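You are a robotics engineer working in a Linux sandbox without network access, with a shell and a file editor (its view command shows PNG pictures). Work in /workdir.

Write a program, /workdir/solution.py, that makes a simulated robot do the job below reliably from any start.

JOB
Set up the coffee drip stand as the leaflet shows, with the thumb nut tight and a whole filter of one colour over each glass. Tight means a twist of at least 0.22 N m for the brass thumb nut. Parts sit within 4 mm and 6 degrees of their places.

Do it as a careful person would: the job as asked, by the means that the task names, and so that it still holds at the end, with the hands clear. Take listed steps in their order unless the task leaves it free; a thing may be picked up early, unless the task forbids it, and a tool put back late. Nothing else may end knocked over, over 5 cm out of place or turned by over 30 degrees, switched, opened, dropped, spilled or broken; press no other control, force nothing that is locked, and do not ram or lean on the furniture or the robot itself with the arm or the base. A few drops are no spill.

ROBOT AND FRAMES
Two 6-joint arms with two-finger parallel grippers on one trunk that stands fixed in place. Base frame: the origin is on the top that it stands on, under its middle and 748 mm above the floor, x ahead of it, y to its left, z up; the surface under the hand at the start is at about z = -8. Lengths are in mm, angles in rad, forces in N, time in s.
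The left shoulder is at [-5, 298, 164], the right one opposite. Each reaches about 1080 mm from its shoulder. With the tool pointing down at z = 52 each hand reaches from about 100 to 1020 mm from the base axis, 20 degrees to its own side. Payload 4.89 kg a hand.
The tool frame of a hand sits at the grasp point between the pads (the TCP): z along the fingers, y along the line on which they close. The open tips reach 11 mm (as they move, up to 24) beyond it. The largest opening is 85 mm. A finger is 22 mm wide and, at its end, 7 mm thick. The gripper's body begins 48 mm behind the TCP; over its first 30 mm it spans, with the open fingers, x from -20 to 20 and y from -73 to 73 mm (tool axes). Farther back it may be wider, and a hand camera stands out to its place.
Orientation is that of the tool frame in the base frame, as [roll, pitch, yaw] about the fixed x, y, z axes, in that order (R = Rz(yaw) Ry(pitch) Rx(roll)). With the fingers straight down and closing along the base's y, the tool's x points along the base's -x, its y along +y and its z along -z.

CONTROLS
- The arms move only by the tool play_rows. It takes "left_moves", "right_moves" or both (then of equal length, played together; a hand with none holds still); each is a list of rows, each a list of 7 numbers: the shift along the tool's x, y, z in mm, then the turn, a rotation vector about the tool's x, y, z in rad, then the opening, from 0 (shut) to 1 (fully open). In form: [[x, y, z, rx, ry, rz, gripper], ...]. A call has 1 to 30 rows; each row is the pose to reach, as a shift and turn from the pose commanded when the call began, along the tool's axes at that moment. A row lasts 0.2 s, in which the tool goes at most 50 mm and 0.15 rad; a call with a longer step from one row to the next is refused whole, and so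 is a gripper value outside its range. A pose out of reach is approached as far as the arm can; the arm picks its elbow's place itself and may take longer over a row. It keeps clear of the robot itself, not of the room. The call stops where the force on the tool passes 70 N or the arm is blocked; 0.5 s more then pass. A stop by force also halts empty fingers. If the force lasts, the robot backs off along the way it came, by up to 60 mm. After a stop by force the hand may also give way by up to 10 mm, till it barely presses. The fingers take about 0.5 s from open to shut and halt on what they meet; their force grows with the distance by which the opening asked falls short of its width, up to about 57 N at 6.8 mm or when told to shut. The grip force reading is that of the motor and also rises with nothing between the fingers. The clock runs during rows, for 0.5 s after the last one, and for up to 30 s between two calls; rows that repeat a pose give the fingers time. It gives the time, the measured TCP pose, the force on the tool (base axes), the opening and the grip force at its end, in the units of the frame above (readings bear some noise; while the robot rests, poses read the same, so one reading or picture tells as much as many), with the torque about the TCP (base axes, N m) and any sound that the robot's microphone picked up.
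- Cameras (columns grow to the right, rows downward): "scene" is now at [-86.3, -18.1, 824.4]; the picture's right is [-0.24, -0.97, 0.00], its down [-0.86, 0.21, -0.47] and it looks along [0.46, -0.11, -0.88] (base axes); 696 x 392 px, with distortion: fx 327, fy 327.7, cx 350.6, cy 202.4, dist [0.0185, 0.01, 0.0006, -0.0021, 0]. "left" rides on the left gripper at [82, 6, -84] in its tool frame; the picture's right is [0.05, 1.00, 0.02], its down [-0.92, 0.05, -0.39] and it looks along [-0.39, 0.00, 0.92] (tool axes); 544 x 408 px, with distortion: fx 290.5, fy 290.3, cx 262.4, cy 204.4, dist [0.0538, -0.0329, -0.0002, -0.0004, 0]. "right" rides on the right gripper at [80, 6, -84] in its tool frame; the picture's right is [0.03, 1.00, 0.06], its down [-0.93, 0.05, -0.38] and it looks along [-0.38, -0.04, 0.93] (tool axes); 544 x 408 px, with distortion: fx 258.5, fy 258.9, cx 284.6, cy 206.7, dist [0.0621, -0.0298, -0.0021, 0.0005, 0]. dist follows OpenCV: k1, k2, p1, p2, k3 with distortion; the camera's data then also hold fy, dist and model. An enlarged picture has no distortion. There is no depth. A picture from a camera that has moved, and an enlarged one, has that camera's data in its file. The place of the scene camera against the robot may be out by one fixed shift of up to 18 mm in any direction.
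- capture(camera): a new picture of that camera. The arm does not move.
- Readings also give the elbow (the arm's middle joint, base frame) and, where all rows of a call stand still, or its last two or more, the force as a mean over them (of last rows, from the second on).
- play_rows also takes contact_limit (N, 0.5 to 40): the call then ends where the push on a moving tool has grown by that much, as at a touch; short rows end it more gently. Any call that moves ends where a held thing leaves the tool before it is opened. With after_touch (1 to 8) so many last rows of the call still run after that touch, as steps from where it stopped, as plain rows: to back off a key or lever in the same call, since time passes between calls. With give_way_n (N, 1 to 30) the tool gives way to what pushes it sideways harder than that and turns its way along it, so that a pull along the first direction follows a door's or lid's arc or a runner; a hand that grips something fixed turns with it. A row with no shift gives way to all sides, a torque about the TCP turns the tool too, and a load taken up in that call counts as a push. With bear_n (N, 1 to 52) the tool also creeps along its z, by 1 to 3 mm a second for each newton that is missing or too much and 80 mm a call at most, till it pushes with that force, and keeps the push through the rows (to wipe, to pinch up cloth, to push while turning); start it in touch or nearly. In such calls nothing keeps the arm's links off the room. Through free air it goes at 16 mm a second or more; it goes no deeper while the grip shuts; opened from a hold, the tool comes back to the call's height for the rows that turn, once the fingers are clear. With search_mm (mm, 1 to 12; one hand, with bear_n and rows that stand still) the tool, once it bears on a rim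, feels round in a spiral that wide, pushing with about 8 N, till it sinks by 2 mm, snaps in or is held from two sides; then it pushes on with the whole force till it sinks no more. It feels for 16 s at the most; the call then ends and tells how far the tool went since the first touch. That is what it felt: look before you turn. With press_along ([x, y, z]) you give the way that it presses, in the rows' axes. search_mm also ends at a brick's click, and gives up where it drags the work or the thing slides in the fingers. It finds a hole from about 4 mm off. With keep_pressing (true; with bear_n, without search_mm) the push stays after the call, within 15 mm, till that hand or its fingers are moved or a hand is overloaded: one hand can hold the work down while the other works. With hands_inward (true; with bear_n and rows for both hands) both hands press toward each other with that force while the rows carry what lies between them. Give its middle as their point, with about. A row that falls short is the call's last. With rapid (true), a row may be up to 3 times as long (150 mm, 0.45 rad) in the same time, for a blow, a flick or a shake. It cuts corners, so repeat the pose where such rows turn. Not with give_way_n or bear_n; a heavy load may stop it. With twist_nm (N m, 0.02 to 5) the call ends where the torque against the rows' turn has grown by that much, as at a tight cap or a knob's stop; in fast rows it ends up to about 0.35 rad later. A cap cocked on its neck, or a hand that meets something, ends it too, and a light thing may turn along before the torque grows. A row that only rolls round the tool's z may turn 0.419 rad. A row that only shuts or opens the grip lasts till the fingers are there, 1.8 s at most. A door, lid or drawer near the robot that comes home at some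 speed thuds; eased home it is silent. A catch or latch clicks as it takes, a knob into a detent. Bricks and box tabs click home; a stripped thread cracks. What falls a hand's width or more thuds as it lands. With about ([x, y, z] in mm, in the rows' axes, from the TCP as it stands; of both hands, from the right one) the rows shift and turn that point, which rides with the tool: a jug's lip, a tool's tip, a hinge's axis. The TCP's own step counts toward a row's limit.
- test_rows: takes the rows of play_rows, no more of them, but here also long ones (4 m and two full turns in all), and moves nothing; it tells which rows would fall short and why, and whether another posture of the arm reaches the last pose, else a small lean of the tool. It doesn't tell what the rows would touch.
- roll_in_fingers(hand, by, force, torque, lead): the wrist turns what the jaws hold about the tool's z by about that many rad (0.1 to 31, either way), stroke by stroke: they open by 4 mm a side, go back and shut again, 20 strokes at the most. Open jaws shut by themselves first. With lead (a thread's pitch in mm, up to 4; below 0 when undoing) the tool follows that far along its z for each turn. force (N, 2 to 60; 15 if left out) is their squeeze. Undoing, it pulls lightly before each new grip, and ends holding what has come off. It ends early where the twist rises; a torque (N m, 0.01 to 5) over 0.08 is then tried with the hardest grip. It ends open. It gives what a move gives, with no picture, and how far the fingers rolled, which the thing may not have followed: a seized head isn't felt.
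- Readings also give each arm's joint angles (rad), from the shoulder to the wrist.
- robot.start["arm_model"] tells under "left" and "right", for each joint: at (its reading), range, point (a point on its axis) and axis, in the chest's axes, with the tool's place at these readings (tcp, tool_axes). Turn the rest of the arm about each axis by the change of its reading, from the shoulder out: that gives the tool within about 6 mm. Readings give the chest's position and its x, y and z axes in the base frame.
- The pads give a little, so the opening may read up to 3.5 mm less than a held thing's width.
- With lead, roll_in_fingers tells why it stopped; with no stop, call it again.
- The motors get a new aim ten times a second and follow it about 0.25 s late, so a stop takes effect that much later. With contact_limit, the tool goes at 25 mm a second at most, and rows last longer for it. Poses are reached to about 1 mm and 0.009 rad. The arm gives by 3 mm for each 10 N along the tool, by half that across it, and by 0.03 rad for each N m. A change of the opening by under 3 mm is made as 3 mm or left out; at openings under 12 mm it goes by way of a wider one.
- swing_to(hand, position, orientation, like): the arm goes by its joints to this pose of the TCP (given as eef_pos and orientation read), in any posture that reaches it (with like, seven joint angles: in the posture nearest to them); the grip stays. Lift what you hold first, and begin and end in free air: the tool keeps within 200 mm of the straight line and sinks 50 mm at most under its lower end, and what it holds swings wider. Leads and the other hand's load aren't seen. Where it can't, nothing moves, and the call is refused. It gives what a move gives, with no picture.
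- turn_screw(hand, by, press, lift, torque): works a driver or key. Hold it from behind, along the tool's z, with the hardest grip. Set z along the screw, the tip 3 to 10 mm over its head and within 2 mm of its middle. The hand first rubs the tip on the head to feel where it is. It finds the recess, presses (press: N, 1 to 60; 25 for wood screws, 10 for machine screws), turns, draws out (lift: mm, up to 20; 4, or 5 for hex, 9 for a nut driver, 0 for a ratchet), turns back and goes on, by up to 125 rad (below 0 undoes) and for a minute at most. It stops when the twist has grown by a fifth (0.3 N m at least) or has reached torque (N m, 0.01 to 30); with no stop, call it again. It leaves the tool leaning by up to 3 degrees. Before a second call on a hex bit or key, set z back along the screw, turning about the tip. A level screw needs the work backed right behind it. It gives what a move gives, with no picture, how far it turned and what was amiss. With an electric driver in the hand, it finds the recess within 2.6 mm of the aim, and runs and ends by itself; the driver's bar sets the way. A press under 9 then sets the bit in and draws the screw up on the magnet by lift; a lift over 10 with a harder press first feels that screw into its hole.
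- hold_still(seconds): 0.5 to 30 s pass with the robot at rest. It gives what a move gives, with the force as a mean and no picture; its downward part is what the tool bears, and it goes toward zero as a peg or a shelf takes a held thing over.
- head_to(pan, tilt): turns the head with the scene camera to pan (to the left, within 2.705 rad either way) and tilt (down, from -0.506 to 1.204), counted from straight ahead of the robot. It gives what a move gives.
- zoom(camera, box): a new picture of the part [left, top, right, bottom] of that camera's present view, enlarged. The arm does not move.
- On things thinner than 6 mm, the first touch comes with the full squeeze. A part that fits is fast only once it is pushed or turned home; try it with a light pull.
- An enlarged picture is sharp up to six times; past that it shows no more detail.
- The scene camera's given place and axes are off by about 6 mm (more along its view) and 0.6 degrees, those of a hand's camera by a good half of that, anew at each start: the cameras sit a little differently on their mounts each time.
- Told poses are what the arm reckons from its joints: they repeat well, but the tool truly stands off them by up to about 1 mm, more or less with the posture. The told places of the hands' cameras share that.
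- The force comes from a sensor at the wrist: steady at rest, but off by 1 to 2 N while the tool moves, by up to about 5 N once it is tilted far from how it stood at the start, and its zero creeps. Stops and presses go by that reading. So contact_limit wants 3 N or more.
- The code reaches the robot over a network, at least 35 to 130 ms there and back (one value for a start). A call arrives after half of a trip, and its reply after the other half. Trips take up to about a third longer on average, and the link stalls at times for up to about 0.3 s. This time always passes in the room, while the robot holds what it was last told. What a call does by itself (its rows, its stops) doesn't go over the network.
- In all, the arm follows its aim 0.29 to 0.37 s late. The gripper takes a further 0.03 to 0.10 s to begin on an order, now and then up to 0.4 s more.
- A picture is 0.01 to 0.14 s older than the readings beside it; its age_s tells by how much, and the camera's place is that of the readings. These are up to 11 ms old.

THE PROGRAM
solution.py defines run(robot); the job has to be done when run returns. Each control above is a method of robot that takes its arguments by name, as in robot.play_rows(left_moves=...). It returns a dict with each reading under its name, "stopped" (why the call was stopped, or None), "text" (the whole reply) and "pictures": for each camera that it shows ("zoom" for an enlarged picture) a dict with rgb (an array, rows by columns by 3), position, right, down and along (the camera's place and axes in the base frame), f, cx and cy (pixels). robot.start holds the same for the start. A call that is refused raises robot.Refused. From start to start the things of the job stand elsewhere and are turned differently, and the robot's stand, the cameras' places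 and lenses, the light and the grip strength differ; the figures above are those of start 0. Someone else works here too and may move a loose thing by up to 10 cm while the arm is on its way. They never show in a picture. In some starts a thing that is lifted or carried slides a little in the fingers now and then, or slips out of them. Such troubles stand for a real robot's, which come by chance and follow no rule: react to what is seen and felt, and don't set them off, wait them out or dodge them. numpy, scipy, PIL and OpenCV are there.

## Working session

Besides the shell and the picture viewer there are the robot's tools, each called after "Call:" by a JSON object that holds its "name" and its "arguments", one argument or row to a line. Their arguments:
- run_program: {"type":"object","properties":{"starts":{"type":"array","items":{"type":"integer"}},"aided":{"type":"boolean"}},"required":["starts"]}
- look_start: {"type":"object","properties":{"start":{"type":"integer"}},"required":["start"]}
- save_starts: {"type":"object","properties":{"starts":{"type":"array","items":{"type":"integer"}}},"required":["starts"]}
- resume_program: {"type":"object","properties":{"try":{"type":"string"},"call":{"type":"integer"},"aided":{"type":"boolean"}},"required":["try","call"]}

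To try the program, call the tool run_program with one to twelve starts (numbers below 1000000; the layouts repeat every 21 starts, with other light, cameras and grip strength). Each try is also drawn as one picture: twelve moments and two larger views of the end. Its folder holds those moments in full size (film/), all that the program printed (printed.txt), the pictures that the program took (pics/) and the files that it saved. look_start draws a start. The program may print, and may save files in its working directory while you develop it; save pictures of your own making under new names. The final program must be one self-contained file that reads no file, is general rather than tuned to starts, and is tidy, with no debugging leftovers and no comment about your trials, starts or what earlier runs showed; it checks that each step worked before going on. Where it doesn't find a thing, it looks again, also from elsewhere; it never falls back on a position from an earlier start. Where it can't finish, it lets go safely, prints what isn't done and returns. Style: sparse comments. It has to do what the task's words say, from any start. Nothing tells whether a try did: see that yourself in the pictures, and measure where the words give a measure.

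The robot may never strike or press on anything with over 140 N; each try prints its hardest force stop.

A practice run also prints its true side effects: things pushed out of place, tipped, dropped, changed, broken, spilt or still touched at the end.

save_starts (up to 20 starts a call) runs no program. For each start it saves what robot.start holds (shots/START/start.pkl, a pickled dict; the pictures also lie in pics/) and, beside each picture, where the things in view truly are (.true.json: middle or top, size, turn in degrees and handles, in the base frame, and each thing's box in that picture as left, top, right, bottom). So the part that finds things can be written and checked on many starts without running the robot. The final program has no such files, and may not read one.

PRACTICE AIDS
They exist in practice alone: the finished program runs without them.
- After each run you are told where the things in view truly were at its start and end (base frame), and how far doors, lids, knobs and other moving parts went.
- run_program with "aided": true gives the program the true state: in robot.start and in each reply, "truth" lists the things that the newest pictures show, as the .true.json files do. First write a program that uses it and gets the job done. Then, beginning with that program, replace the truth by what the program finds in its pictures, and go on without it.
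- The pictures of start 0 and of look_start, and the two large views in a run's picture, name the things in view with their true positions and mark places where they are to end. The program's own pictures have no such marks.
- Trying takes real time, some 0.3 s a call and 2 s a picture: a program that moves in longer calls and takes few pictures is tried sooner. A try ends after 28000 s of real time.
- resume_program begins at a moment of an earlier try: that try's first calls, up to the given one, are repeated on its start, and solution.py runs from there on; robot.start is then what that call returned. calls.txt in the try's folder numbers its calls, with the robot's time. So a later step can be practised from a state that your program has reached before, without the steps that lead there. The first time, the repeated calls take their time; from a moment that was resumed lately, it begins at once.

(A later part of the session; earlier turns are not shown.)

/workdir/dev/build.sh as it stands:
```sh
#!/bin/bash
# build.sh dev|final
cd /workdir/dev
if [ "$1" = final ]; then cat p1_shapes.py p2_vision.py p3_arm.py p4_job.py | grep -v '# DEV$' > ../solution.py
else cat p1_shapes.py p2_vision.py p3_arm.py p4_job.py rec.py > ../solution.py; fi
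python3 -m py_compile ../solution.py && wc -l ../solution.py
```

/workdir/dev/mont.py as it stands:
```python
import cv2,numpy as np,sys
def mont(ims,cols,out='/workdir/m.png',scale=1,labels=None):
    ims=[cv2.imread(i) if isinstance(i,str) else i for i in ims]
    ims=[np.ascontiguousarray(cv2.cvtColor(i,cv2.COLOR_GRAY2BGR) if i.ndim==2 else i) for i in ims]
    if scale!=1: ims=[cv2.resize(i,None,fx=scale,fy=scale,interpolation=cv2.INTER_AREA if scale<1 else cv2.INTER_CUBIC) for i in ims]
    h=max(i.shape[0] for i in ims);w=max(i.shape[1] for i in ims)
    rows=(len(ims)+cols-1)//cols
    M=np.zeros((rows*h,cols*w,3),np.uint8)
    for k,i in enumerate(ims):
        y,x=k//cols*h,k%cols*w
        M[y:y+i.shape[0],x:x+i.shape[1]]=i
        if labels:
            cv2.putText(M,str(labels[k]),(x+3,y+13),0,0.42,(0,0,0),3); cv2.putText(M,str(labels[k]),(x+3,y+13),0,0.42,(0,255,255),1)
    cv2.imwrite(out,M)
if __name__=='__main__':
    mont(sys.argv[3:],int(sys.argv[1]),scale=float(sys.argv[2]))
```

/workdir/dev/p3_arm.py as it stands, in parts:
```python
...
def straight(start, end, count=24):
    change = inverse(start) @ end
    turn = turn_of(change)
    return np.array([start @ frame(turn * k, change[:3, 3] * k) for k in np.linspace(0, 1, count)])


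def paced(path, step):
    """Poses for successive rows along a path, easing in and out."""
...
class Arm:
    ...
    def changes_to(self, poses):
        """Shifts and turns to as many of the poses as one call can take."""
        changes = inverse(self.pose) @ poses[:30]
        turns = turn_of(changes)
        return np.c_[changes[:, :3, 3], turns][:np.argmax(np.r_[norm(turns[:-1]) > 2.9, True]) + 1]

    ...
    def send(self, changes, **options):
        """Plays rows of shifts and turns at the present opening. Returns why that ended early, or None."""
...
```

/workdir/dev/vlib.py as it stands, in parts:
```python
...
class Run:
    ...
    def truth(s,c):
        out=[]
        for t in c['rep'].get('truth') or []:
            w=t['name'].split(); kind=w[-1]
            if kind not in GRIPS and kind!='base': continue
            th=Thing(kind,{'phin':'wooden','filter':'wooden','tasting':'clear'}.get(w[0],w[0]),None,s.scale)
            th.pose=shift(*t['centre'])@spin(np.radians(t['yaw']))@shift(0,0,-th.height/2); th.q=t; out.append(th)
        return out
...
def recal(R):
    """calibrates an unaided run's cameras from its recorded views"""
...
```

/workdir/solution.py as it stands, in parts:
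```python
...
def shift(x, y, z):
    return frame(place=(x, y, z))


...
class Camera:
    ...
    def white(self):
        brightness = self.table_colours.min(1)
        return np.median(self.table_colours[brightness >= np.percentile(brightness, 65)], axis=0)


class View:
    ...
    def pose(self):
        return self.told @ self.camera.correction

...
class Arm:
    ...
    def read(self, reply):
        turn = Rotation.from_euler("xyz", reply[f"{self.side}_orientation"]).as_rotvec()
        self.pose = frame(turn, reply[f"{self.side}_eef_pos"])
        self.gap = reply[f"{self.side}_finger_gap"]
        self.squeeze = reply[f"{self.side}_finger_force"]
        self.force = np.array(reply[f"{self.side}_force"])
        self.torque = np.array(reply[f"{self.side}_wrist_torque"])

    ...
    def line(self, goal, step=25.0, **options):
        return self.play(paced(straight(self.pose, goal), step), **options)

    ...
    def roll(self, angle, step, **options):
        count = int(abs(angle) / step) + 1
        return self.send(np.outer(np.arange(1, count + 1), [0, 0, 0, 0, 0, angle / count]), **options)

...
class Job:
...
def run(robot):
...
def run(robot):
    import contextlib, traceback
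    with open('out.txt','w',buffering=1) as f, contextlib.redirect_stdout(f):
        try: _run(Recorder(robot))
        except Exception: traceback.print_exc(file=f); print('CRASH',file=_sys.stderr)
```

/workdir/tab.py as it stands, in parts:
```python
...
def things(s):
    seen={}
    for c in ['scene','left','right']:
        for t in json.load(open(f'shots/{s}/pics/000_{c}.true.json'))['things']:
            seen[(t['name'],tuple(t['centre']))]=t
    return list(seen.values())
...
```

```bash
cd /workdir; python3 dev/summ.py 026_start421; grep -n "t=" runs/026_start421/out.txt; ls runs/026_start421 runs/026_start421/film; ls runs | tail -30
```

```text
== 026_start421 557 t=742.2 real=1192 | cal ['0.68', '0.68'] strokes 7 tight 5 0.37 drops [] maxlean 0.20 | Stopped, as the green press could not be fitted. Not done: green press, red press, green lid, red lid.
     find_parts green chamber 0.52 [ 230.7 -502.5   17.2] tilt 1
     find_parts red chamber 0.52 [239.2 246.8  22.1] tilt 1
    159 t=241 brass nut #0   sits [-0.5 -0.6 -1.3] tilt 0.08
    283 green chamber: it has moved
    290 inspect green chamber 0.00 LOW [ 230.7 -502.5   20.5] tilt 5 d [ 0.1 -1.3  0.5]
    342 measure_hold? green press 0.06 LOW [ 500.1 -258.8  259.2] tilt 13 d [4.  4.8 3.4]
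    342 green press: it has slipped
    363 place? green chamber 0.00 LOW [ 458.3 -263.   149.4] tilt 0 d [0. 0. 0.]
    363 green press: the right arm did not get there: stopped in row 5 (right hand): the held thing left the tool; the commanded pose is n
    381 inspect green press 0.00 LOW [ 479.3 -129.4    8.8] tilt 0 d [0. 0. 0.]
    381 inspect green press 0.00 LOW [ 479.3 -129.4    8.8] tilt 0 d [0. 0. 0.]
    381 inspect green press 0.00 LOW [ 479.3 -129.4    8.8] tilt 0 d [0. 0. 0.]
    381 inspect green press 0.14 LOW [ 514.4 -175.1   11.7] tilt 124 d [ 35.1 -45.8   2.9]
    381 inspect green press 0.00 LOW [ 479.3 -129.4    8.8] tilt 0 d [0. 0. 0.]
    381 inspect green press 0.09 LOW [ 311.2 -251.3   12.3] tilt 130 d [-168.1 -121.9    3.5]
    381 inspect green press 0.00 LOW [ 479.3 -129.4    8.8] tilt 0 d [0. 0. 0.]
    381 inspect green press 0.00 LOW [ 479.3 -129.4    8.8] tilt 0 d [0. 0. 0.]
    381 green press: it is not where it was
    398 find_parts green press 0.34 [ 530.1 -111.8   11.1] tilt 6
    398 inspect green press 0.00 LOW [ 530.1 -111.8   11.1] tilt 6 d [0. 0. 0.]
    398 inspect green press 0.07 LOW [ 338.3 -183.3   14.8] tilt 7 d [-191.8  -71.6    3.7]
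    398 inspect green press 0.00 LOW [ 530.1 -111.8   11.1] tilt 6 d [0. 0. 0.]
    398 inspect green press 0.00 LOW [ 530.1 -111.8   11.1] tilt 6 d [0. 0. 0.]
    398 inspect green press 0.00 LOW [ 530.1 -111.8   11.1] tilt 6 d [0. 0. 0.]
    398 inspect green press 0.08 LOW [ 319.2 -165.6   11.4] tilt 3 d [-210.9  -53.8    0.4]
    398 inspect green press 0.00 LOW [ 530.1 -111.8   11.1] tilt 6 d [0. 0. 0.]
    398 inspect green press 0.00 LOW [ 530.1 -111.8   11.1] tilt 6 d [0. 0. 0.]
    398 green press: it is not where it was
    456 find_parts green press 0.28 LOW [451.2  21.1  12.3] tilt 131
    456 green press: it was not found
    497 find_parts green press 0.50 [ 542.8 -140.6   13.1] tilt 11
    497 inspect green press 0.00 LOW [ 542.8 -140.6   13.1] tilt 11 d [0. 0. 0.]
    497 inspect green press 0.00 LOW [ 542.8 -140.6   13.1] tilt 11 d [0. 0. 0.]
    497 inspect green press 0.00 LOW [ 542.8 -140.6   13.1] tilt 11 d [0. 0. 0.]
    497 inspect green press 0.00 LOW [ 542.8 -140.6   13.1] tilt 11 d [0. 0. 0.]
    497 inspect green press 0.00 LOW [ 542.8 -140.6   13.1] tilt 11 d [0. 0. 0.]
    497 inspect green press 0.09 LOW [ 329.3 -195.2   10.6] tilt 118 d [-213.6  -54.6   -2.5]
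    497 inspect green press 0.00 LOW [ 542.8 -140.6   13.1] tilt 11 d [0. 0. 0.]
    497 inspect green press 0.11 LOW [ 333.9 -110.4   10.9] tilt 128 d [-209.    30.2   -2.2]
    497 green press: it is not where it was
19:84 t=115 clear glass #0
30:110 t=181 clear glass #0
41:136 t=214 wooden bridge #0
52:159 t=241 brass nut #0
78:234 t=366 green saucer #0
89:260 t=400 red saucer #0
100:283 t=428 green chamber #0
104:290 t=437 green chamber #1
117:317 t=465 red chamber #0
128:342 t=499 green press #0
135:363 t=535 green press #1
143:381 t=557 green press #2
153:398 t=572 green press #3
167:456 t=634 green press #4
173:497 t=678 green press #5
runs/026_start421:
calls.pkl
calls.txt
film
film.png
log.txt
out.txt
pics
printed.txt
solution.py

runs/026_start421/film:
00_0s.png
01_23s.png
02_72s.png
03_103s.png
04_158s.png
05_199s.png
06_252s.png
07_312s.png
08_396s.png
09_489s.png
10_607s.png
11_742s.png
015_start13
015_start15
015_start19
015_start20
015_start3
015_start6
016_start7
017_start3
019_start7
020_start118
020_start13
020_start15
020_start6
021_start13
022_start118
023_start13
024_start118
025_start118
026_start420
026_start421
026_start422
026_start424
026_start425
026_start428
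026_start429
026_start430
026_start431
026_start432
026_start434
026_start436
```

```bash
cd /workdir; sed -n 117,143p runs/026_start421/out.txt | cut -c1-260; sed -n 343,382p runs/026_start421/log.txt | cut -c1-330
```

```text
317 t=465 red chamber #0
  inspect red chamber 0.87 [239.9 246.3  24.5] tilt 1 d [ 0.6 -0.5  2.5]
  pick red chamber 0.86 [240.3 246.6  23.8] tilt 0 d [ 0.5  0.3 -0.7]
  pick? red chamber 0.79 [241.1 246.7  22.9] tilt 0 d [ 0.8  0.1 -1. ]
  grip left lean 0.00 gap 0.2 sq 27.5 F [-0.2 -0.5  1. ] pinned 0
  measure_hold? red chamber 0.76 [ 453.1 -118.6  243. ] tilt 1 d [ 0.9 -0.6 -1.8]
  place? red saucer 0.81 [ 425.9 -105.1  124.6] tilt 0 d [ 0.6  0.1 -0. ]
  measure_hold? red chamber 0.79 [ 424.7 -105.3  180. ] tilt 0 d [-0.5 -0.3  1. ]
  touch True -0.3 drop 0.0 at [ 1.3 -0.8]
  inspect red chamber 0.67 [ 426.6 -105.9  150. ] tilt 0 d [ 0.7 -0.8  0.8]
  sits [ 0.7 -0.8  0.8] tilt 0.01
342 t=499 green press #0
  inspect green press 0.82 [ 330.1 -680.5   11.4] tilt 5 d [-0.7  0.4  0.4]
  pick green press 0.82 [ 330.2 -680.3   11. ] tilt 5 d [ 0.1  0.2 -0.4]
  pick? green press 0.85 [ 330.4 -679.6   10.9] tilt 4 d [ 0.2  0.7 -0.1]
  grip right lean 0.00 gap -0.2 sq 31.8 F [-0.3  0.7  1.2] pinned 0
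  measure_hold? green press 0.06 LOW [ 500.1 -258.8  259.2] tilt 13 d [4.  4.8 3.4]
green press: it has slipped
363 t=535 green press #1
  inspect green press 0.81 [ 329.6 -682.1   11.8] tilt 5 d [-0.3 -1.2 -1.8]
  pick green press 0.80 [ 329.5 -682.1   10.9] tilt 5 d [-0.1  0.  -0.9]
  pick? green press 0.75 [ 329.7 -682.     9.8] tilt 5 d [ 0.2  0.1 -1.1]
  grip right lean 0.00 gap -0.5 sq 32.9 F [-0.7  0.6  0.7] pinned 0
  measure_hold? green press 0.71 [ 473.6 -221.1  252.5] tilt 18 d [ 5.1  7.6 -4.7]
  place? green chamber 0.00 LOW [ 458.3 -263.   149.4] tilt 0 d [0. 0. 0.]
green press: the right arm did not get there: stopped in row 5 (right hand): the held thing left the tool; the commanded pose is now the measured one
381 t=557 green press #2
343 t=498.9 real=895 test_rows can_follow<travel<park<use [green press] {'left_moves': 30} 
344 t=507.1 real=901 play_rows send<play<travel<park [green press] {'left_moves': 30} [289.3, 898.3, 341.3] gap 85.1 sq 0.1 F[0.3, -0.4, 0.3] T[0.1, 0.02, 0.02] 
345 t=508.2 real=902 play_rows send<play<travel<park [green press] {'left_moves': 2} [223.3, 913.9, 340.4] gap 85.1 sq 0.1 F[1.0, -0.8, 0.4] T[0.14, 0.13, 0.01] 
346 t=508.2 real=902 test_rows can_follow<travel<go_view<inspect [green press] {'right_moves': 8} 
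347 t=510.6 real=903 play_rows send<play<travel<go_view [green press] {'right_moves': 8} [366.1, -715.5, 167.9] gap 85.1 sq 0.0 F[0.7, 0.6, 0.4] T[-0.09, 0.1, 0.03] 
348 t=510.6 real=904 zoom view<look<inspect<pick [green press] {'camera': 'right', 'box': [227, 89, 307, 169]} 
349 t=510.6 real=904 test_rows can_follow<travel<pick<install [green press] {'right_moves': 5} 
350 t=512.7 real=906 play_rows send<play<travel<pick [green press] {'right_moves': 5} [330.9, -686.7, 104.7] gap 27.5 sq 0.0 F[0.8, 0.5, 0.8] T[-0.08, 0.12, 0.02] 
351 t=512.7 real=906 zoom view<look<pick<install [green press] {'camera': 'right', 'box': [226, 144, 306, 224]} 
352 t=516.7 real=909 play_rows send<play<line<pick [green press] {'right_moves': 15, 'contact_limit': 6} [330.4, -683.0, 39.9] gap 27.5 sq 0.1 F[0.1, 0.7, 1.0] T[-0.1, 0.03, 0.03] 
353 t=516.7 real=910 zoom view<look<is_still_there<pick [green press] {'camera': 'right', 'box': [219, 176, 316, 268]} 
354 t=518.0 real=911 play_rows send<open_to<pick<install [green press] {'right_moves': 1} [330.4, -683.0, 40.0] gap 13.1 sq 31.8 F[-0.3, 0.7, 1.2] T[-0.12, -0.01, 0.01] 
355 t=520.5 real=914 play_rows send<play<line<rise [green press] {'right_moves': 8} [330.1, -683.4, 139.3] gap 13.1 sq 33.3 F[0.3, 0.8, -1.9] T[-0.27, 0.19, 0.07] 
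356 t=520.5 real=915 test_rows can_follow<travel<go_view<place [green press] {'right_moves': 15} 
357 t=524.4 real=926 play_rows send<play<travel<go_view [green press] {'right_moves': 15} [495.9, -263.6, 284.4] gap 13.1 sq 34.0 F[0.4, -1.2, -1.5] T[-0.02, 0.01, 0.09] 
358 t=524.4 real=927 zoom view<look<is_still_there<measure_hold [green press] {'camera': 'right', 'box': [220, 176, 316, 269]} 
359 t=524.4 real=928 test_rows can_follow<travel<let_go<install [green press] {'right_moves': 16} 
360 t=528.8 real=936 play_rows send<play<travel<let_go [green press] {'right_moves': 16} [328.8, -682.1, 80.1] gap 12.8 sq 32.7 F[0.5, 1.1, -0.5] T[-0.18, 0.02, -0.04] 
361 t=531.9 real=941 play_rows send<play<line<let_go [green press] {'right_moves': 14, 'contact_limit': 4} [330.2, -683.2, 42.1] gap 12.8 sq 33.6 F[0.5, 0.9, 1.1] T[-0.23, 0.09, 0.04] {'stopped': "stopped in row 13 (right hand): the force on the tool changed by as much as was asked; the commanded pose now lies on the row's line,
362 t=533.0 real=943 play_rows send<open_to<let_go<install [green press] {'right_moves': 1} [330.2, -683.2, 42.1] gap 22.7 sq 0.1 F[0.3, 0.8, 0.8] T[-0.12, 0.06, 0.04] 
363 t=534.7 real=944 play_rows send<play<line<rise [green press] {'right_moves': 5} [329.9, -683.4, 111.8] gap 22.7 sq 0.1 F[0.2, 0.7, 0.1] T[-0.09, 0.04, 0.0] 
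364 t=534.7 real=944 test_rows can_follow<travel<go_view<inspect [green press] {'right_moves': 3} 
365 t=536.7 real=946 play_rows send<play<travel<go_view [green press] {'right_moves': 3} [342.6, -729.0, 169.6] gap 85.1 sq 0.1 F[0.8, 1.5, 0.3] T[-0.22, 0.12, 0.02] 
366 t=536.7 real=946 zoom view<look<inspect<pick [green press] {'camera': 'right', 'box': [227, 88, 307, 168]} 
367 t=536.7 real=947 test_rows can_follow<travel<pick<install [green press] {'right_moves': 11} 
368 t=540.1 real=949 play_rows send<play<travel<pick [green press] {'right_moves': 11} [333.8, -686.8, 105.9] gap 27.5 sq 0.0 F[0.4, 0.8, 0.7] T[-0.11, 0.06, 0.02] 
369 t=540.1 real=950 zoom view<look<pick<install [green press] {'camera': 'right', 'box': [225, 142, 305, 222]} 
370 t=544.1 real=953 play_rows send<play<line<pick [green press] {'right_moves': 15, 'contact_limit': 6} [329.8, -683.9, 39.7] gap 27.5 sq 0.3 F[0.6, 0.8, 0.6] T[-0.1, 0.08, 0.03] 
371 t=544.1 real=954 zoom view<look<is_still_there<pick [green press] {'camera': 'right', 'box': [219, 178, 315, 270]} 
372 t=545.3 real=956 play_rows send<open_to<pick<install [green press] {'right_moves': 1} [330.5, -683.8, 39.9] gap 12.8 sq 32.9 F[-0.7, 0.6, 0.7] T[-0.15, 0.03, 0.04] 
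373 t=547.6 real=959 play_rows send<play<line<rise [green press] {'right_moves': 8} [330.4, -684.3, 139.2] gap 13.4 sq 36.6 F[-0.1, 0.8, -1.8] T[-0.36, -0.07, 0.0] 
374 t=547.6 real=960 test_rows can_follow<travel<go_view<place [green press] {'right_moves': 16} 
375 t=551.7 real=965 play_rows send<play<travel<go_view [green press] {'right_moves': 16} [468.5, -228.7, 286.5] gap 13.4 sq 38.3 F[1.3, 0.4, -1.2] T[-0.06, -0.09, -0.01] 
376 t=552.6 real=966 play_rows send<play<travel<go_view [green press] {'right_moves': 1} [468.5, -228.9, 285.8] gap 13.4 sq 36.8 F[0.6, 0.7, -1.8] T[-0.11, -0.12, 0.01] 
377 t=552.6 real=966 zoom view<look<is_still_there<measure_hold [green press] {'camera': 'right', 'box': [220, 176, 316, 269]} 
378 t=552.6 real=967 zoom view<look<is_still_there<place [green press] {'camera': 'right', 'box': [217, 83, 308, 180]} 
379 t=552.6 real=968 test_rows can_follow<travel<go_view<refind_stand [green press] {'right_moves': 5} 
380 t=555.5 real=972 play_rows send<play<travel<go_view [green press] {'right_moves': 5} [473.7, -128.4, 365.0] gap 7.7 sq 0.1 F[0.3, 0.7, -0.2] T[-0.1, 0.04, 0.01] {'stopped': 'stopped in row 5 (right hand): the held thing left the tool; the commanded pose is now the measured one'}
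381 t=556.6 real=973 play_rows send<play<line<rise [green press] {'right_moves': 2} [473.6, -128.4, 364.8] gap 8.0 sq 0.6 F[0.1, 0.5, 0.0] T[-0.07, 0.02, 0.01] 
382 t=556.6 real=973 test_rows can_follow<travel<go_view<inspect [green press] {'right_moves': 6} 
```

View /workdir/runs/026_start421/film.png

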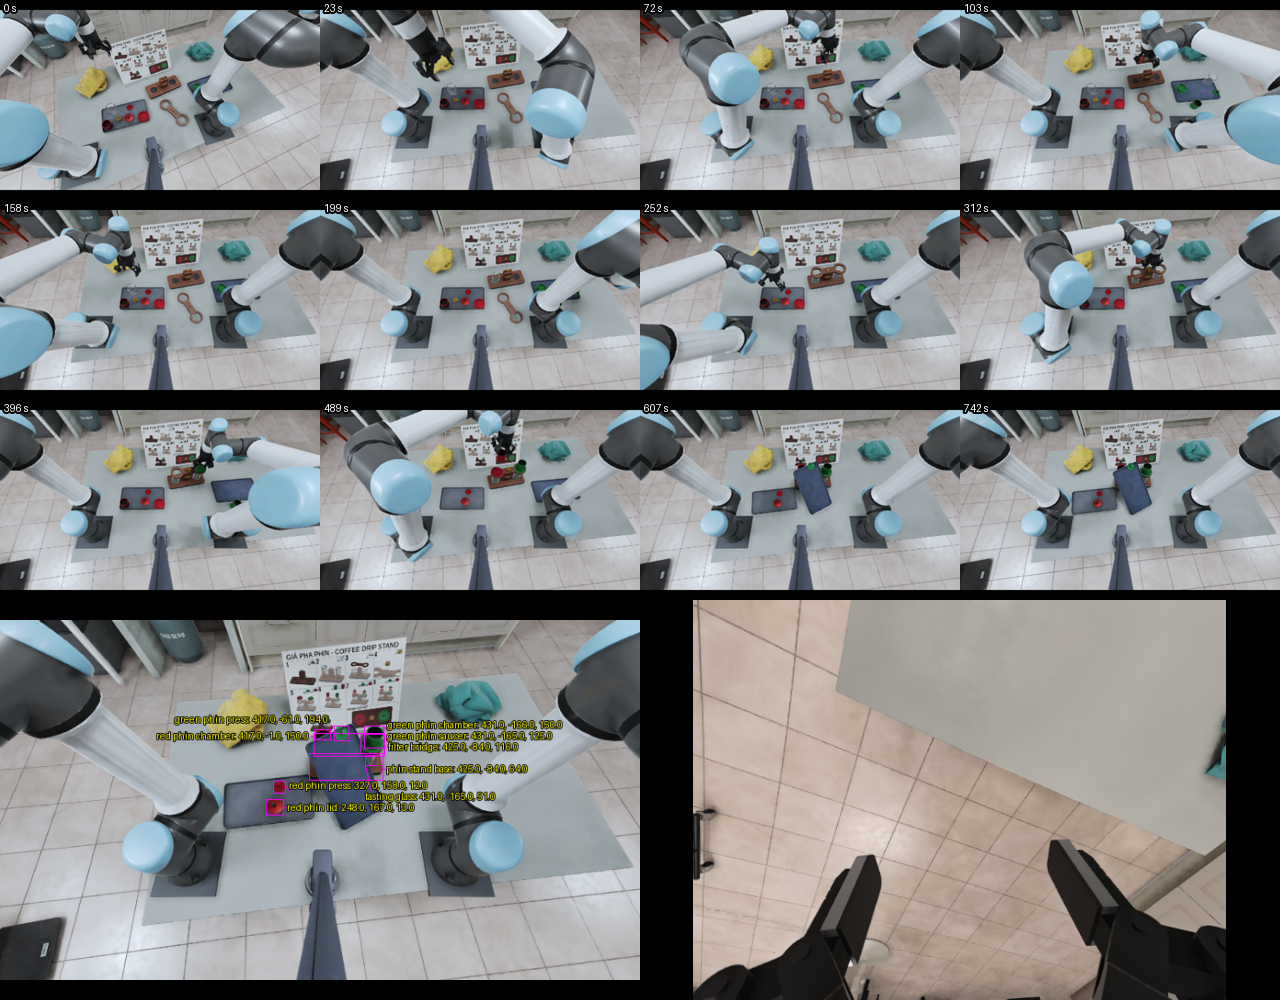

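```bash
cd /workdir/dev; cat data.py; python3 - <<'E'
from vlib import *
R=Run('026_start421')
ns=[348,351,353,358,366,369,371,377,378]
Z=[z for z in R.Z if z['n'] in ns]
mont([cv2.resize(cv2.imread(z['file']),(430,322)) for z in Z],3,labels=[z['n'] for z in Z])
E
```

```text
import pickle,glob,cv2,numpy as np,os
def calls(run):
    run=run if run.startswith('/') else '/workdir/runs/'+run
    out=[]
    with open(run+'/calls.pkl','rb') as f:
        while True:
            try: out.append(pickle.load(f))
            except EOFError: break
    files=sorted(glob.glob(run+'/pics/*_zoom.png'),key=lambda p:int(os.path.basename(p).split('_')[0]))
    z=[c for c in out if c['name']=='zoom']
    assert len(z)==len(files),(len(z),len(files))
    last=out[0]['rep']
    for c,f in zip(z,files): c['file']=f
    for c in out:
        if 'left_eef_pos' in c['rep']: last=c['rep']
        c['state']=last
    for k,p in out[0]['rep']['pictures'].items(): p['rgb']=rgb(run+f'/pics/000_{k}.png')
    return out
def rgb(f): return cv2.imread(f)[...,::-1].copy()
```

View /workdir/m.png

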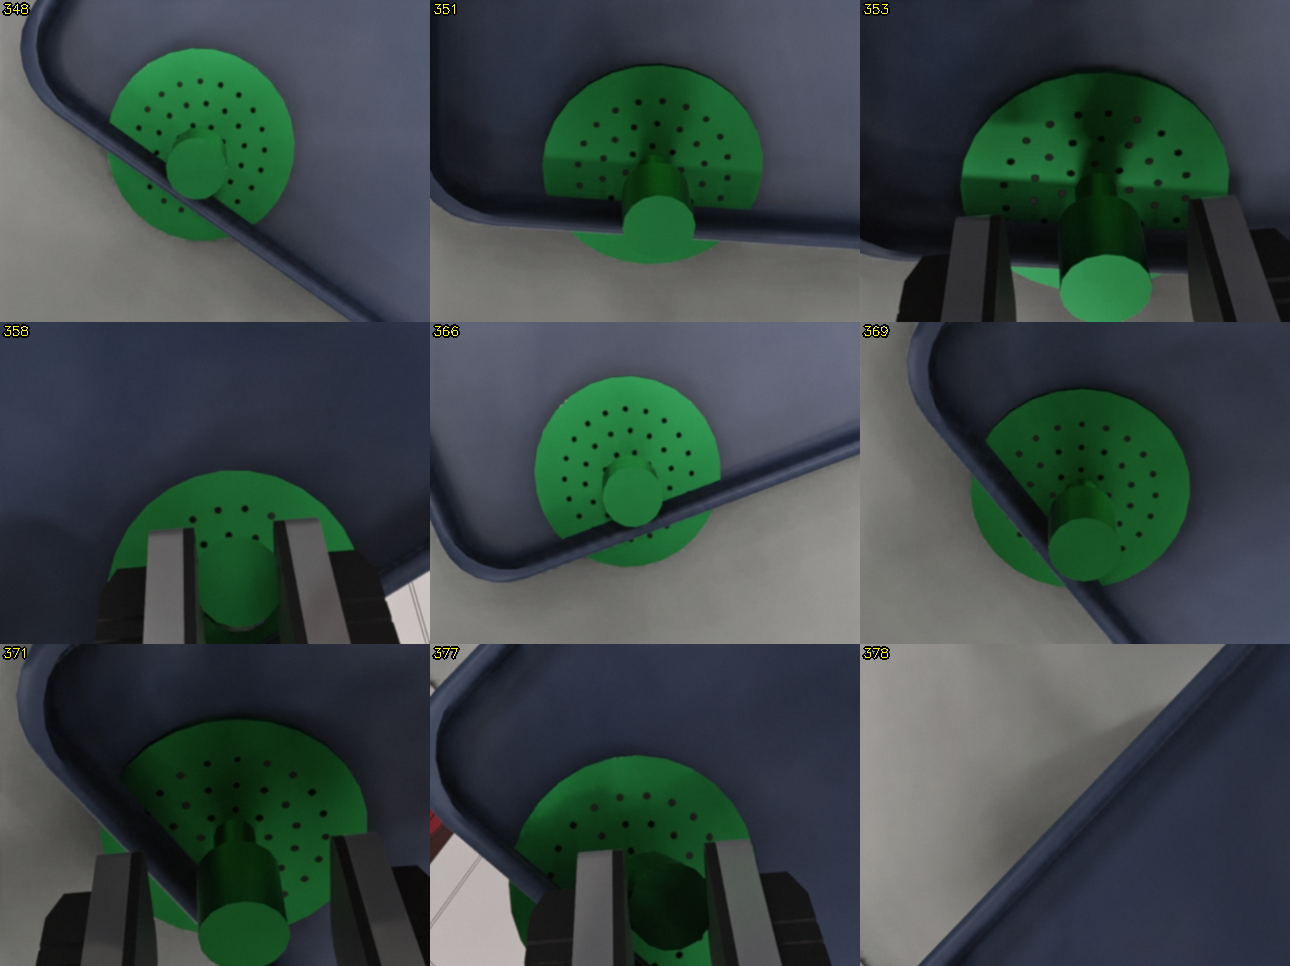

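```bash
cd /workdir; cat tab.py; python3 - <<'E'
from tab import *
for s in (1,22):
    for t in things(s) if isinstance(things(s),list) else things(s).values(): print(s,{k:v for k,v in t.items() if k!='box'})
E
cd dev; python3 - <<'E'
from vlib import *
R=Run('026_start421')
Z=[z for z in R.Z if 'survey' in z['stack']][:20]
mont([cv2.resize(cv2.imread(z['file']),(320,262)) for z in Z],4,labels=[z['n'] for z in Z])
E
```

```text
import json,pickle,collections,sys,os
def things(s):
    seen={}
    for c in ['scene','left','right']:
        for t in json.load(open(f'shots/{s}/pics/000_{c}.true.json'))['things']:
            seen[(t['name'],tuple(t['centre']))]=t
    return list(seen.values())
if __name__=='__main__':
  for s in [0,21,13,34]:
    print(s)
    for t in things(s): print('  ',t['name'],t['centre'],t.get('size'),t.get('yaw'),t.get('tilt'))
  for s in sorted(map(int,os.listdir('shots'))):
    print(s,s%21,[(t['name'],t['tilt']) for t in things(s) if (t.get('tilt') or 0)>2])
1 {'name': 'phin stand base', 'centre': [442.0, -184.0, 64.0], 'size': [268.0, 113.0, 140.0], 'yaw': -79.0, 'tilt': 0, 'foot_top_z': [-6.0, 134.0]}
1 {'name': 'filter bridge', 'centre': [221.0, -195.0, 1.0], 'size': [247.0, 86.0, 12.0], 'yaw': 28.0, 'tilt': 0, 'foot_top_z': [-6.0, 7.0]}
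1 {'name': 'red phin saucer', 'centre': [244.0, 15.0, 9.0], 'size': [80.0, 80.0, 19.0], 'yaw': 131.0, 'tilt': 4, 'foot_top_z': [-3.0, 21.0]}
1 {'name': 'red phin chamber', 'centre': [241.0, 247.0, 24.0], 'size': [53.0, 53.0, 51.0], 'yaw': -101.0, 'tilt': 0, 'foot_top_z': [-1.0, 50.0]}
1 {'name': 'red phin press', 'centre': [340.0, 96.0, 12.0], 'size': [46.0, 46.0, 28.0], 'yaw': -55.0, 'tilt': 0, 'foot_top_z': [-1.0, 26.0]}
1 {'name': 'red phin lid', 'centre': [263.0, 114.0, 13.0], 'size': [59.0, 59.0, 29.0], 'yaw': -47.0, 'tilt': 0, 'foot_top_z': [-1.0, 27.0]}
1 {'name': 'tasting glass', 'centre': [338.0, 204.0, 37.0], 'size': [60.0, 60.0, 77.0], 'yaw': -48.0, 'tilt': 0, 'foot_top_z': [-1.0, 76.0]}
1 {'name': 'green phin saucer', 'centre': [368.0, -431.0, 8.0], 'size': [80.0, 80.0, 19.0], 'yaw': -165.0, 'tilt': 0, 'foot_top_z': [-1.0, 17.0]}
1 {'name': 'green phin press', 'centre': [332.0, -680.0, 11.0], 'size': [46.0, 46.0, 28.0], 'yaw': 148.0, 'tilt': 5, 'foot_top_z': [-6.0, 28.0]}
1 {'name': 'tasting glass', 'centre': [421.0, -634.0, 37.0], 'size': [60.0, 60.0, 77.0], 'yaw': -112.0, 'tilt': 0, 'foot_top_z': [-1.0, 76.0]}
1 {'name': 'brass thumb nut', 'centre': [271.0, 178.0, 7.0], 'size': [31.0, 31.0, 16.0], 'yaw': 121.0, 'tilt': 0, 'foot_top_z': [-1.0, 15.0]}
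1 {'name': 'drip stand leaflet', 'centre': [670.0, -83.0, 127.0], 'size': [420.0, 193.0, 265.0], 'yaw': -80.0, 'tilt': 0, 'foot_top_z': [-6.0, 260.0]}
1 {'name': 'yellow t-shirt', 'centre': [612.0, 333.0, 41.0], 'corners': [[567.0, 232.0, 20.0], [725.0, 266.0, 8.0], [628.0, 447.0, 3.0], [489.0, 364.0, -1.0]], 'top_z': 114.0, 'own_corners': [[686.0, 289.0, -4.0], [657.0, 348.0, -5.0], [587.0, 444.0, -5.0], [689.0, 370.0, -5.0]], 'lies_open': 0.12, 'neck': [614.0, 389.0, 66.0]}
1 {'name': 'navy parts tray', 'centre': [355.0, -533.0, 1.0], 'size': [311.0, 174.0, 13.0], 'yaw': -84.0, 'tilt': 0, 'foot_top_z': [-6.0, 7.0]}
22 {'name': 'phin stand base', 'centre': [442.0, -184.0, 64.0], 'size': [268.0, 113.0, 140.0], 'yaw': -79.0, 'tilt': 0, 'foot_top_z': [-6.0, 134.0]}
22 {'name': 'filter bridge', 'centre': [221.0, -195.0, 1.0], 'size': [247.0, 86.0, 12.0], 'yaw': 28.0, 'tilt': 0, 'foot_top_z': [-6.0, 7.0]}
22 {'name': 'red phin saucer', 'centre': [244.0, 15.0, 9.0], 'size': [80.0, 80.0, 19.0], 'yaw': 131.0, 'tilt': 4, 'foot_top_z': [-3.0, 21.0]}
22 {'name': 'red phin chamber', 'centre': [241.0, 247.0, 24.0], 'size': [53.0, 53.0, 51.0], 'yaw': -101.0, 'tilt': 0, 'foot_top_z': [-1.0, 50.0]}
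22 {'name': 'red phin press', 'centre': [340.0, 96.0, 12.0], 'size': [46.0, 46.0, 28.0], 'yaw': -55.0, 'tilt': 0, 'foot_top_z': [-1.0, 26.0]}
22 {'name': 'red phin lid', 'centre': [263.0, 114.0, 13.0], 'size': [59.0, 59.0, 29.0], 'yaw': -47.0, 'tilt': 0, 'foot_top_z': [-1.0, 27.0]}
22 {'name': 'tasting glass', 'centre': [338.0, 204.0, 37.0], 'size': [60.0, 60.0, 77.0], 'yaw': -48.0, 'tilt': 0, 'foot_top_z': [-1.0, 76.0]}
22 {'name': 'green phin saucer', 'centre': [370.0, -433.0, 8.0], 'size': [80.0, 80.0, 19.0], 'yaw': -162.0, 'tilt': 0, 'foot_top_z': [-1.0, 17.0]}
22 {'name': 'green phin press', 'centre': [331.0, -680.0, 11.0], 'size': [46.0, 46.0, 28.0], 'yaw': 149.0, 'tilt': 5, 'foot_top_z': [-6.0, 28.0]}
22 {'name': 'tasting glass', 'centre': [420.0, -635.0, 37.0], 'size': [60.0, 60.0, 77.0], 'yaw': -112.0, 'tilt': 0, 'foot_top_z': [-1.0, 76.0]}
22 {'name': 'brass thumb nut', 'centre': [271.0, 178.0, 7.0], 'size': [31.0, 31.0, 16.0], 'yaw': 121.0, 'tilt': 0, 'foot_top_z': [-1.0, 15.0]}
22 {'name': 'yellow t-shirt', 'centre': [612.0, 333.0, 41.0], 'corners': [[567.0, 232.0, 20.0], [725.0, 266.0, 8.0], [628.0, 447.0, 3.0], [489.0, 364.0, -1.0]], 'top_z': 114.0, 'own_corners': [[686.0, 289.0, -4.0], [657.0, 348.0, -5.0], [587.0, 444.0, -5.0], [689.0, 370.0, -5.0]], 'lies_open': 0.12, 'neck': [614.0, 389.0, 66.0]}
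22 {'name': 'drip stand leaflet', 'centre': [670.0, -83.0, 127.0], 'size': [420.0, 193.0, 265.0], 'yaw': -80.0, 'tilt': 0, 'foot_top_z': [-6.0, 260.0]}
22 {'name': 'slate parts tray', 'centre': [290.0, 133.0, 1.0], 'size': [311.0, 174.0, 13.0], 'yaw': -90.0, 'tilt': 0, 'foot_top_z': [-6.0, 7.0]}
22 {'name': 'navy parts tray', 'centre': [355.0, -533.0, 1.0], 'size': [311.0, 174.0, 13.0], 'yaw': -84.0, 'tilt': 0, 'foot_top_z': [-6.0, 7.0]}
```

View /workdir/m.png

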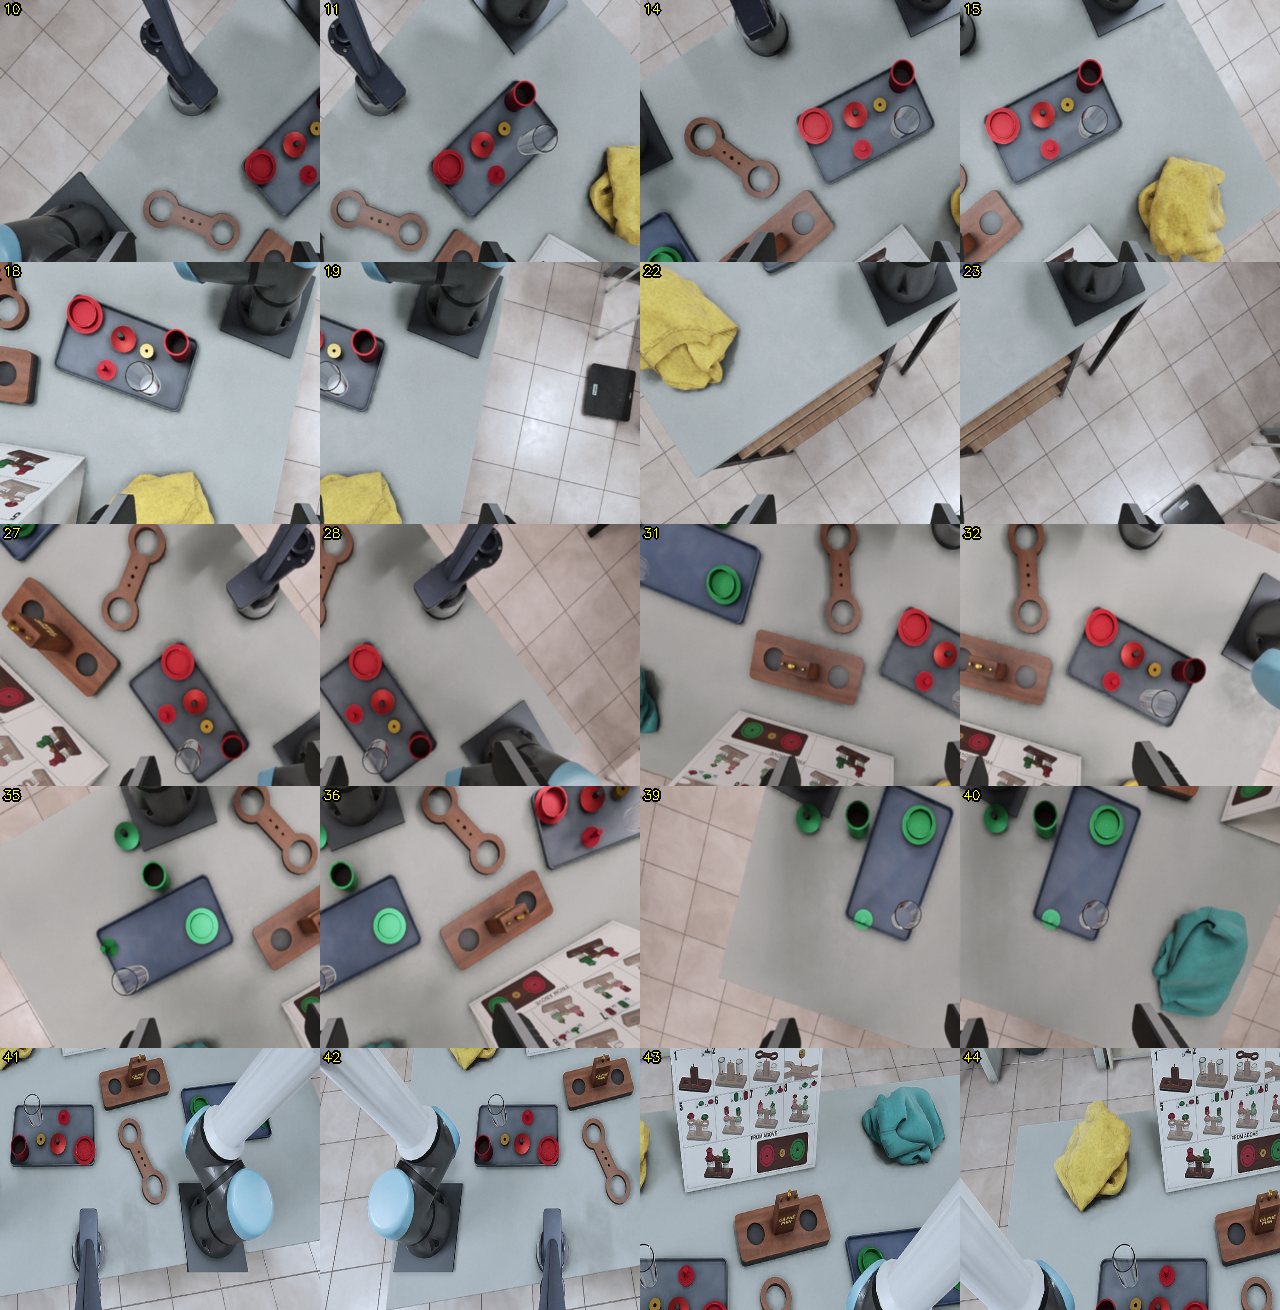

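```bash
cd /workdir; python3 tab.py | tail -60 | cut -c1-200 | sort -k2,2n -s | awk '{print}' | grep -v '\[\]'; cat > dev/exp.py <<'E'
"""exp.py RUN FILE: dev solution for resume_program; FILE defines experiment(job, robot)"""
from vlib import *
import re,base64,subprocess
R=Run(sys.argv[1]); recal(R)
st=dict(R.start); st['pictures']={k:dict(p,rgb=p['rgb'].shape) for k,p in st['pictures'].items()}
S=dict(start=st,base=R.base.pose.tolist(),scale=float(R.scale),cal={c:R.cams[c].correction.tolist() for c in ('left','right')},white={c:R.cams[c].white().tolist() for c in ('left','right')})
subprocess.run(['./build.sh','dev'])
open('../solution.py','a').write(open(sys.argv[2]).read()+f'''
def _run(robot):
    import base64
    S=_pk.loads(base64.b64decode({base64.b64encode(pickle.dumps(S))!r}))
    for p in S['start']['pictures'].values(): p['rgb']=np.zeros(p['rgb'])
    robot.start=S['start']; job=Job(robot); now=robot.hold_still(seconds=.5)
    for a in job.arms: a.read(now); a.opening=min(a.gap,85); a.calibrated=True; a.camera.correction=np.array(S['cal'][a.side]); a.camera.table_colours=np.array([S['white'][a.side]]*500)
    job.arm=min(job.arms,key=lambda arm: arm.sign*arm.pose[1,3])
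    job.base.pose=np.array(S['base'])
    for p in (job.base,*job.parts): p.scale=S['scale']
    experiment(job,robot)
''')
E
cat > dev/x1.py <<'E'
def experiment(job, robot):
    arm=job.arms[1]; arm.opening=8.9
    def show(what):
        r=robot.hold_still(seconds=.5); arm.read(r)
        robot.capture(camera='right')
        print(what, arm.pose[:3,3].round(1), 'F',arm.force,'T',arm.torque, [(robot.truth[n]['centre'],robot.truth[n]['yaw'],robot.truth[n]['tilt']) for n in ('green phin press','navy parts tray') if n in robot.truth])
    show('start')
    home=arm.pose
    for z in (6,12,18):
        arm.line(shift(0,0,z)@home,4); print(arm.force); show(f'up{z}')
    arm.line(home,4); show('home')
    inward=np.array([-.1,1,0])
    for d in (8,16):
        arm.line(shift(*inward*d)@home,3); show(f'in{d}')
    arm.line(home,4); show('home')
    arm.roll(1.0,.1); show('rolled')
    arm.roll(-1.0,.1); show('back')
E
cd dev; python3 exp.py 026_start421 x1.py; grep -n "^35[3-5]" ../runs/026_start421/calls.txt | cut -c1-200
```

```text
   navy parts tray [259.0, -124.0, -1.0] [337.0, 173.0, 11.0] -89.0 0
   yellow t-shirt [593.0, 701.0, 40.0] None None None
1 1 [('red phin saucer', 4), ('green phin press', 5)]
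22 1 [('red phin saucer', 4), ('green phin press', 5)]
2 2 [('red phin saucer', 11)]
23 2 [('red phin saucer', 11)]
3 3 [('green phin chamber', 10)]
24 3 [('green phin chamber', 10)]
4 4 [('red phin saucer', 4)]
25 4 [('red phin saucer', 4)]
5 5 [('tasting glass', 13)]
26 5 [('tasting glass', 12)]
47 5 [('tasting glass', 13)]
68 5 [('tasting glass', 13)]
89 5 [('tasting glass', 13)]
6 6 [('red phin saucer', 3)]
27 6 [('red phin saucer', 3), ('green phin saucer', 23)]
48 6 [('red phin saucer', 3), ('green phin saucer', 14)]
69 6 [('red phin saucer', 3), ('green phin saucer', 3)]
90 6 [('red phin saucer', 3), ('green phin saucer', 3)]
8 8 [('red phin lid', 3)]
29 8 [('red phin lid', 3)]
13 13 [('tasting glass', 81), ('red phin press', 123)]
34 13 [('red phin lid', 3)]
76 13 [('tasting glass', 66), ('red phin lid', 3)]
97 13 [('red phin lid', 3)]
118 13 [('red phin press', 123)]
160 13 [('red phin press', 124)]
181 13 [('red phin press', 123), ('red phin lid', 3)]
202 13 [('red phin lid', 3)]
286 13 [('red phin press', 123)]
16 16 [('green phin saucer', 15)]
37 16 [('green phin saucer', 15)]
18 18 [('green phin saucer', 4), ('red phin saucer', 13), ('brass thumb nut', 10)]
39 18 [('green phin saucer', 4), ('red phin saucer', 9), ('brass thumb nut', 10)]
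60 18 [('green phin saucer', 4), ('red phin saucer', 9), ('brass thumb nut', 10)]
81 18 [('green phin saucer', 4), ('red phin saucer', 9), ('brass thumb nut', 10)]
19 19 [('green phin saucer', 12), ('brass thumb nut', 8)]
20 20 [('red phin saucer', 12), ('red phin lid', 3)]
1461 ../solution.py
353:353 516.8 s zoom
354:354 518.0 s play_rows
355:355 520.5 s play_rows
```

Call:
{"name": "resume_program", "arguments": {
  "try": "026_start421",
  "call": 354,
  "aided": true
}}

```text
start 421: the program ran to its end; ended at 547 s after 30 calls; force stops 0; side effects: phs press green is still touched; picture: runs/027_start421/film.png
truly, at the start (base frame, mm): phin stand base middle [442.0, -184.0, 64.0], turned -79.0 degrees; filter bridge middle [221.0, -195.0, 1.0], turned 28.0 degrees; red phin saucer middle [244.0, 15.0, 9.0], turned 131.0 degrees; red phin chamber middle [241.0, 247.0, 24.0], turned -101.0 degrees; red phin press middle [340.0, 96.0, 12.0], turned -55.0 degrees; red phin lid middle [263.0, 114.0, 13.0], turned -47.0 degrees; tasting glass middle [338.0, 204.0, 37.0], turned -48.0 degrees; green phin saucer middle [363.0, -438.0, 8.0], turned -161.0 degrees; green phin chamber middle [232.0, -501.0, 20.0], turned 169.0 degrees; green phin press middle [331.0, -680.0, 11.0], turned 148.0 degrees; tasting glass middle [417.0, -634.0, 37.0], turned -111.0 degrees; brass thumb nut middle [271.0, 177.0, 7.0], turned 121.0 degrees; yellow t-shirt middle [612.0, 333.0, 41.0], its own corners (two of the hem, then the upper outer ends) [[686.0, 288.0, -4.0], [657.0, 348.0, -5.0], [587.0, 443.0, -5.0], [689.0, 370.0, -5.0]], the middle of its top edge [614.0, 389.0, 66.0], 12% lying open; drip stand leaflet middle [670.0, -83.0, 127.0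], turned -81.0 degrees; slate parts tray middle [290.0, 133.0, 1.0], turned -90.0 degrees
truly, at the end (base frame, mm): phin stand base middle [442.0, -184.0, 64.0], turned -79.0 degrees; filter bridge middle [442.0, -184.0, 116.0], turned 102.0 degrees; red phin saucer middle [426.0, -105.0, 125.0], turned 109.0 degrees; red phin chamber middle [427.0, -105.0, 150.0], turned -129.0 degrees; red phin press middle [340.0, 96.0, 12.0], turned -55.0 degrees; red phin lid middle [263.0, 114.0, 13.0], turned -47.0 degrees; tasting glass middle [426.0, -106.0, 51.0], turned -81.0 degrees; green phin saucer middle [458.0, -263.0, 125.0], turned -122.0 degrees; green phin chamber middle [459.0, -263.0, 150.0], turned -102.0 degrees; green phin press middle [330.0, -681.0, 12.0], turned 168.0 degrees; tasting glass middle [458.0, -263.0, 51.0], turned -115.0 degrees; brass thumb nut middle [442.0, -184.0, 130.0], turned 96.0 degrees; navy parts tray middle [304.0, -535.0, 2.0], turned -65.0 degrees; teal shorts middle [713.0, -596.0, 28.0], its own corners (two of the hem, then the upper outer ends) [[667.0, -591.0, -4.0], [690.0, -719.0, -4.0], [794.0, -706.0, 0.0], [803.0, -556.0, -4.0]], the middle of its top edge [742.0, -669.0, -4.0], 18% lying open
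```

```bash
cd /workdir; cat runs/027_start421/out.txt; ls runs/027_start421/pics | tail -12
```

```text
start [ 330.3 -682.8   39.9] F [-0.1  0.4  0.9] T [-0.07 -0.01  0.04] [([330.0, -680.0, 11.0], 148.0, 3), ([354.0, -534.0, 1.0], -85.0, 0)]
[ 0.1  0.8 -0.8]
up6 [ 330.3 -682.9   44.9] F [ 0.   0.5 -1.1] T [-0.18  0.03  0.03] [([330.0, -681.0, 16.0], 148.0, 2), ([355.0, -534.0, 3.0], -85.0, 1)]
[ 0.   0.8 -1.3]
up12 [ 330.3 -682.9   52.7] F [ 0.2  1.  -1.3] T [-0.19  0.1   0.05] [([330.0, -681.0, 24.0], 147.0, 1), ([356.0, -535.0, 7.0], -85.0, 2)]
[ 0.2  0.6 -1.4]
up18 [ 330.  -682.8   57.9] F [ 0.5  0.9 -1.2] T [-0.25  0.14  0.05] [([330.0, -681.0, 29.0], 145.0, 0), ([362.0, -536.0, 10.0], -88.0, 3)]
home [ 330.5 -682.8   40.4] F [-0.3  1.1  0.8] T [-0.15  0.06  0.03] [([331.0, -680.0, 11.0], 142.0, 3), ([370.0, -537.0, 1.0], -90.0, 0)]
in8 [ 329.7 -675.2   40.1] F [-0.1  0.9 -0.1] T [-0.21  0.04  0.01] [([329.0, -673.0, 11.0], 140.0, 3), ([372.0, -530.0, 1.0], -92.0, 0)]
in16 [ 328.5 -666.6   40. ] F [-0.1  0.   0.5] T [-0.11 -0.02 -0.01] [([328.0, -664.0, 11.0], 140.0, 3), ([371.0, -522.0, 1.0], -92.0, 0)]
home [ 330.3 -683.4   39.7] F [1.  0.6 2.5] T [-0.3   0.14  0.04] [([330.0, -681.0, 11.0], 140.0, 3), ([373.0, -538.0, 1.0], -92.0, 0)]
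rolled [ 330.4 -682.6   38.9] F [0.3 0.7 0. ] T [-0.41  0.12  0.08] [([330.0, -681.0, 11.0], 124.0, 4), ([410.0, -556.0, 1.0], -108.0, 0)]
back [ 330.2 -682.7   39.4] F [ 0.5  1.6 -0.9] T [-0.22  0.2  -0.01] [([330.0, -681.0, 12.0], 168.0, 3), ([304.0, -535.0, 2.0], -65.0, 1)]
406_right.json
406_right.png
409_right.json
409_right.png
412_right.json
412_right.png
415_right.json
415_right.png
418_right.json
418_right.png
422_right.json
422_right.png
```

```bash
cd /workdir; cat > dev/x1.py <<'E'
def experiment(job, robot):
    arm=job.arms[1]; arm.opening=8.9
    def show(what):
        robot.capture(camera='right')
        print(what, arm.pose[:3,3].round(1), 'F',arm.force,'T',arm.torque, [(robot.truth[n]['centre'],robot.truth[n]['yaw'],robot.truth[n]['tilt']) for n in ('green phin press','navy parts tray') if n in robot.truth])
    show('start')
    home=arm.pose
    inward=np.array([-.1,1,0])
    for f in (5,10,20,30):
        arm.send(np.zeros((6,6)),bear_n=f,keep_pressing=True); show(f'bear{f}')
        print(arm.send(arm.changes_to(paced(straight(arm.pose,shift(*inward*7)@arm.pose),1.5)),bear_n=f,keep_pressing=True)); show(f'in{f}')
    arm.line(shift(0,0,15)@arm.pose,4); show('up')
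E
cd dev; python3 exp.py 026_start421 x1.py
```

```text
1461 ../solution.py
```

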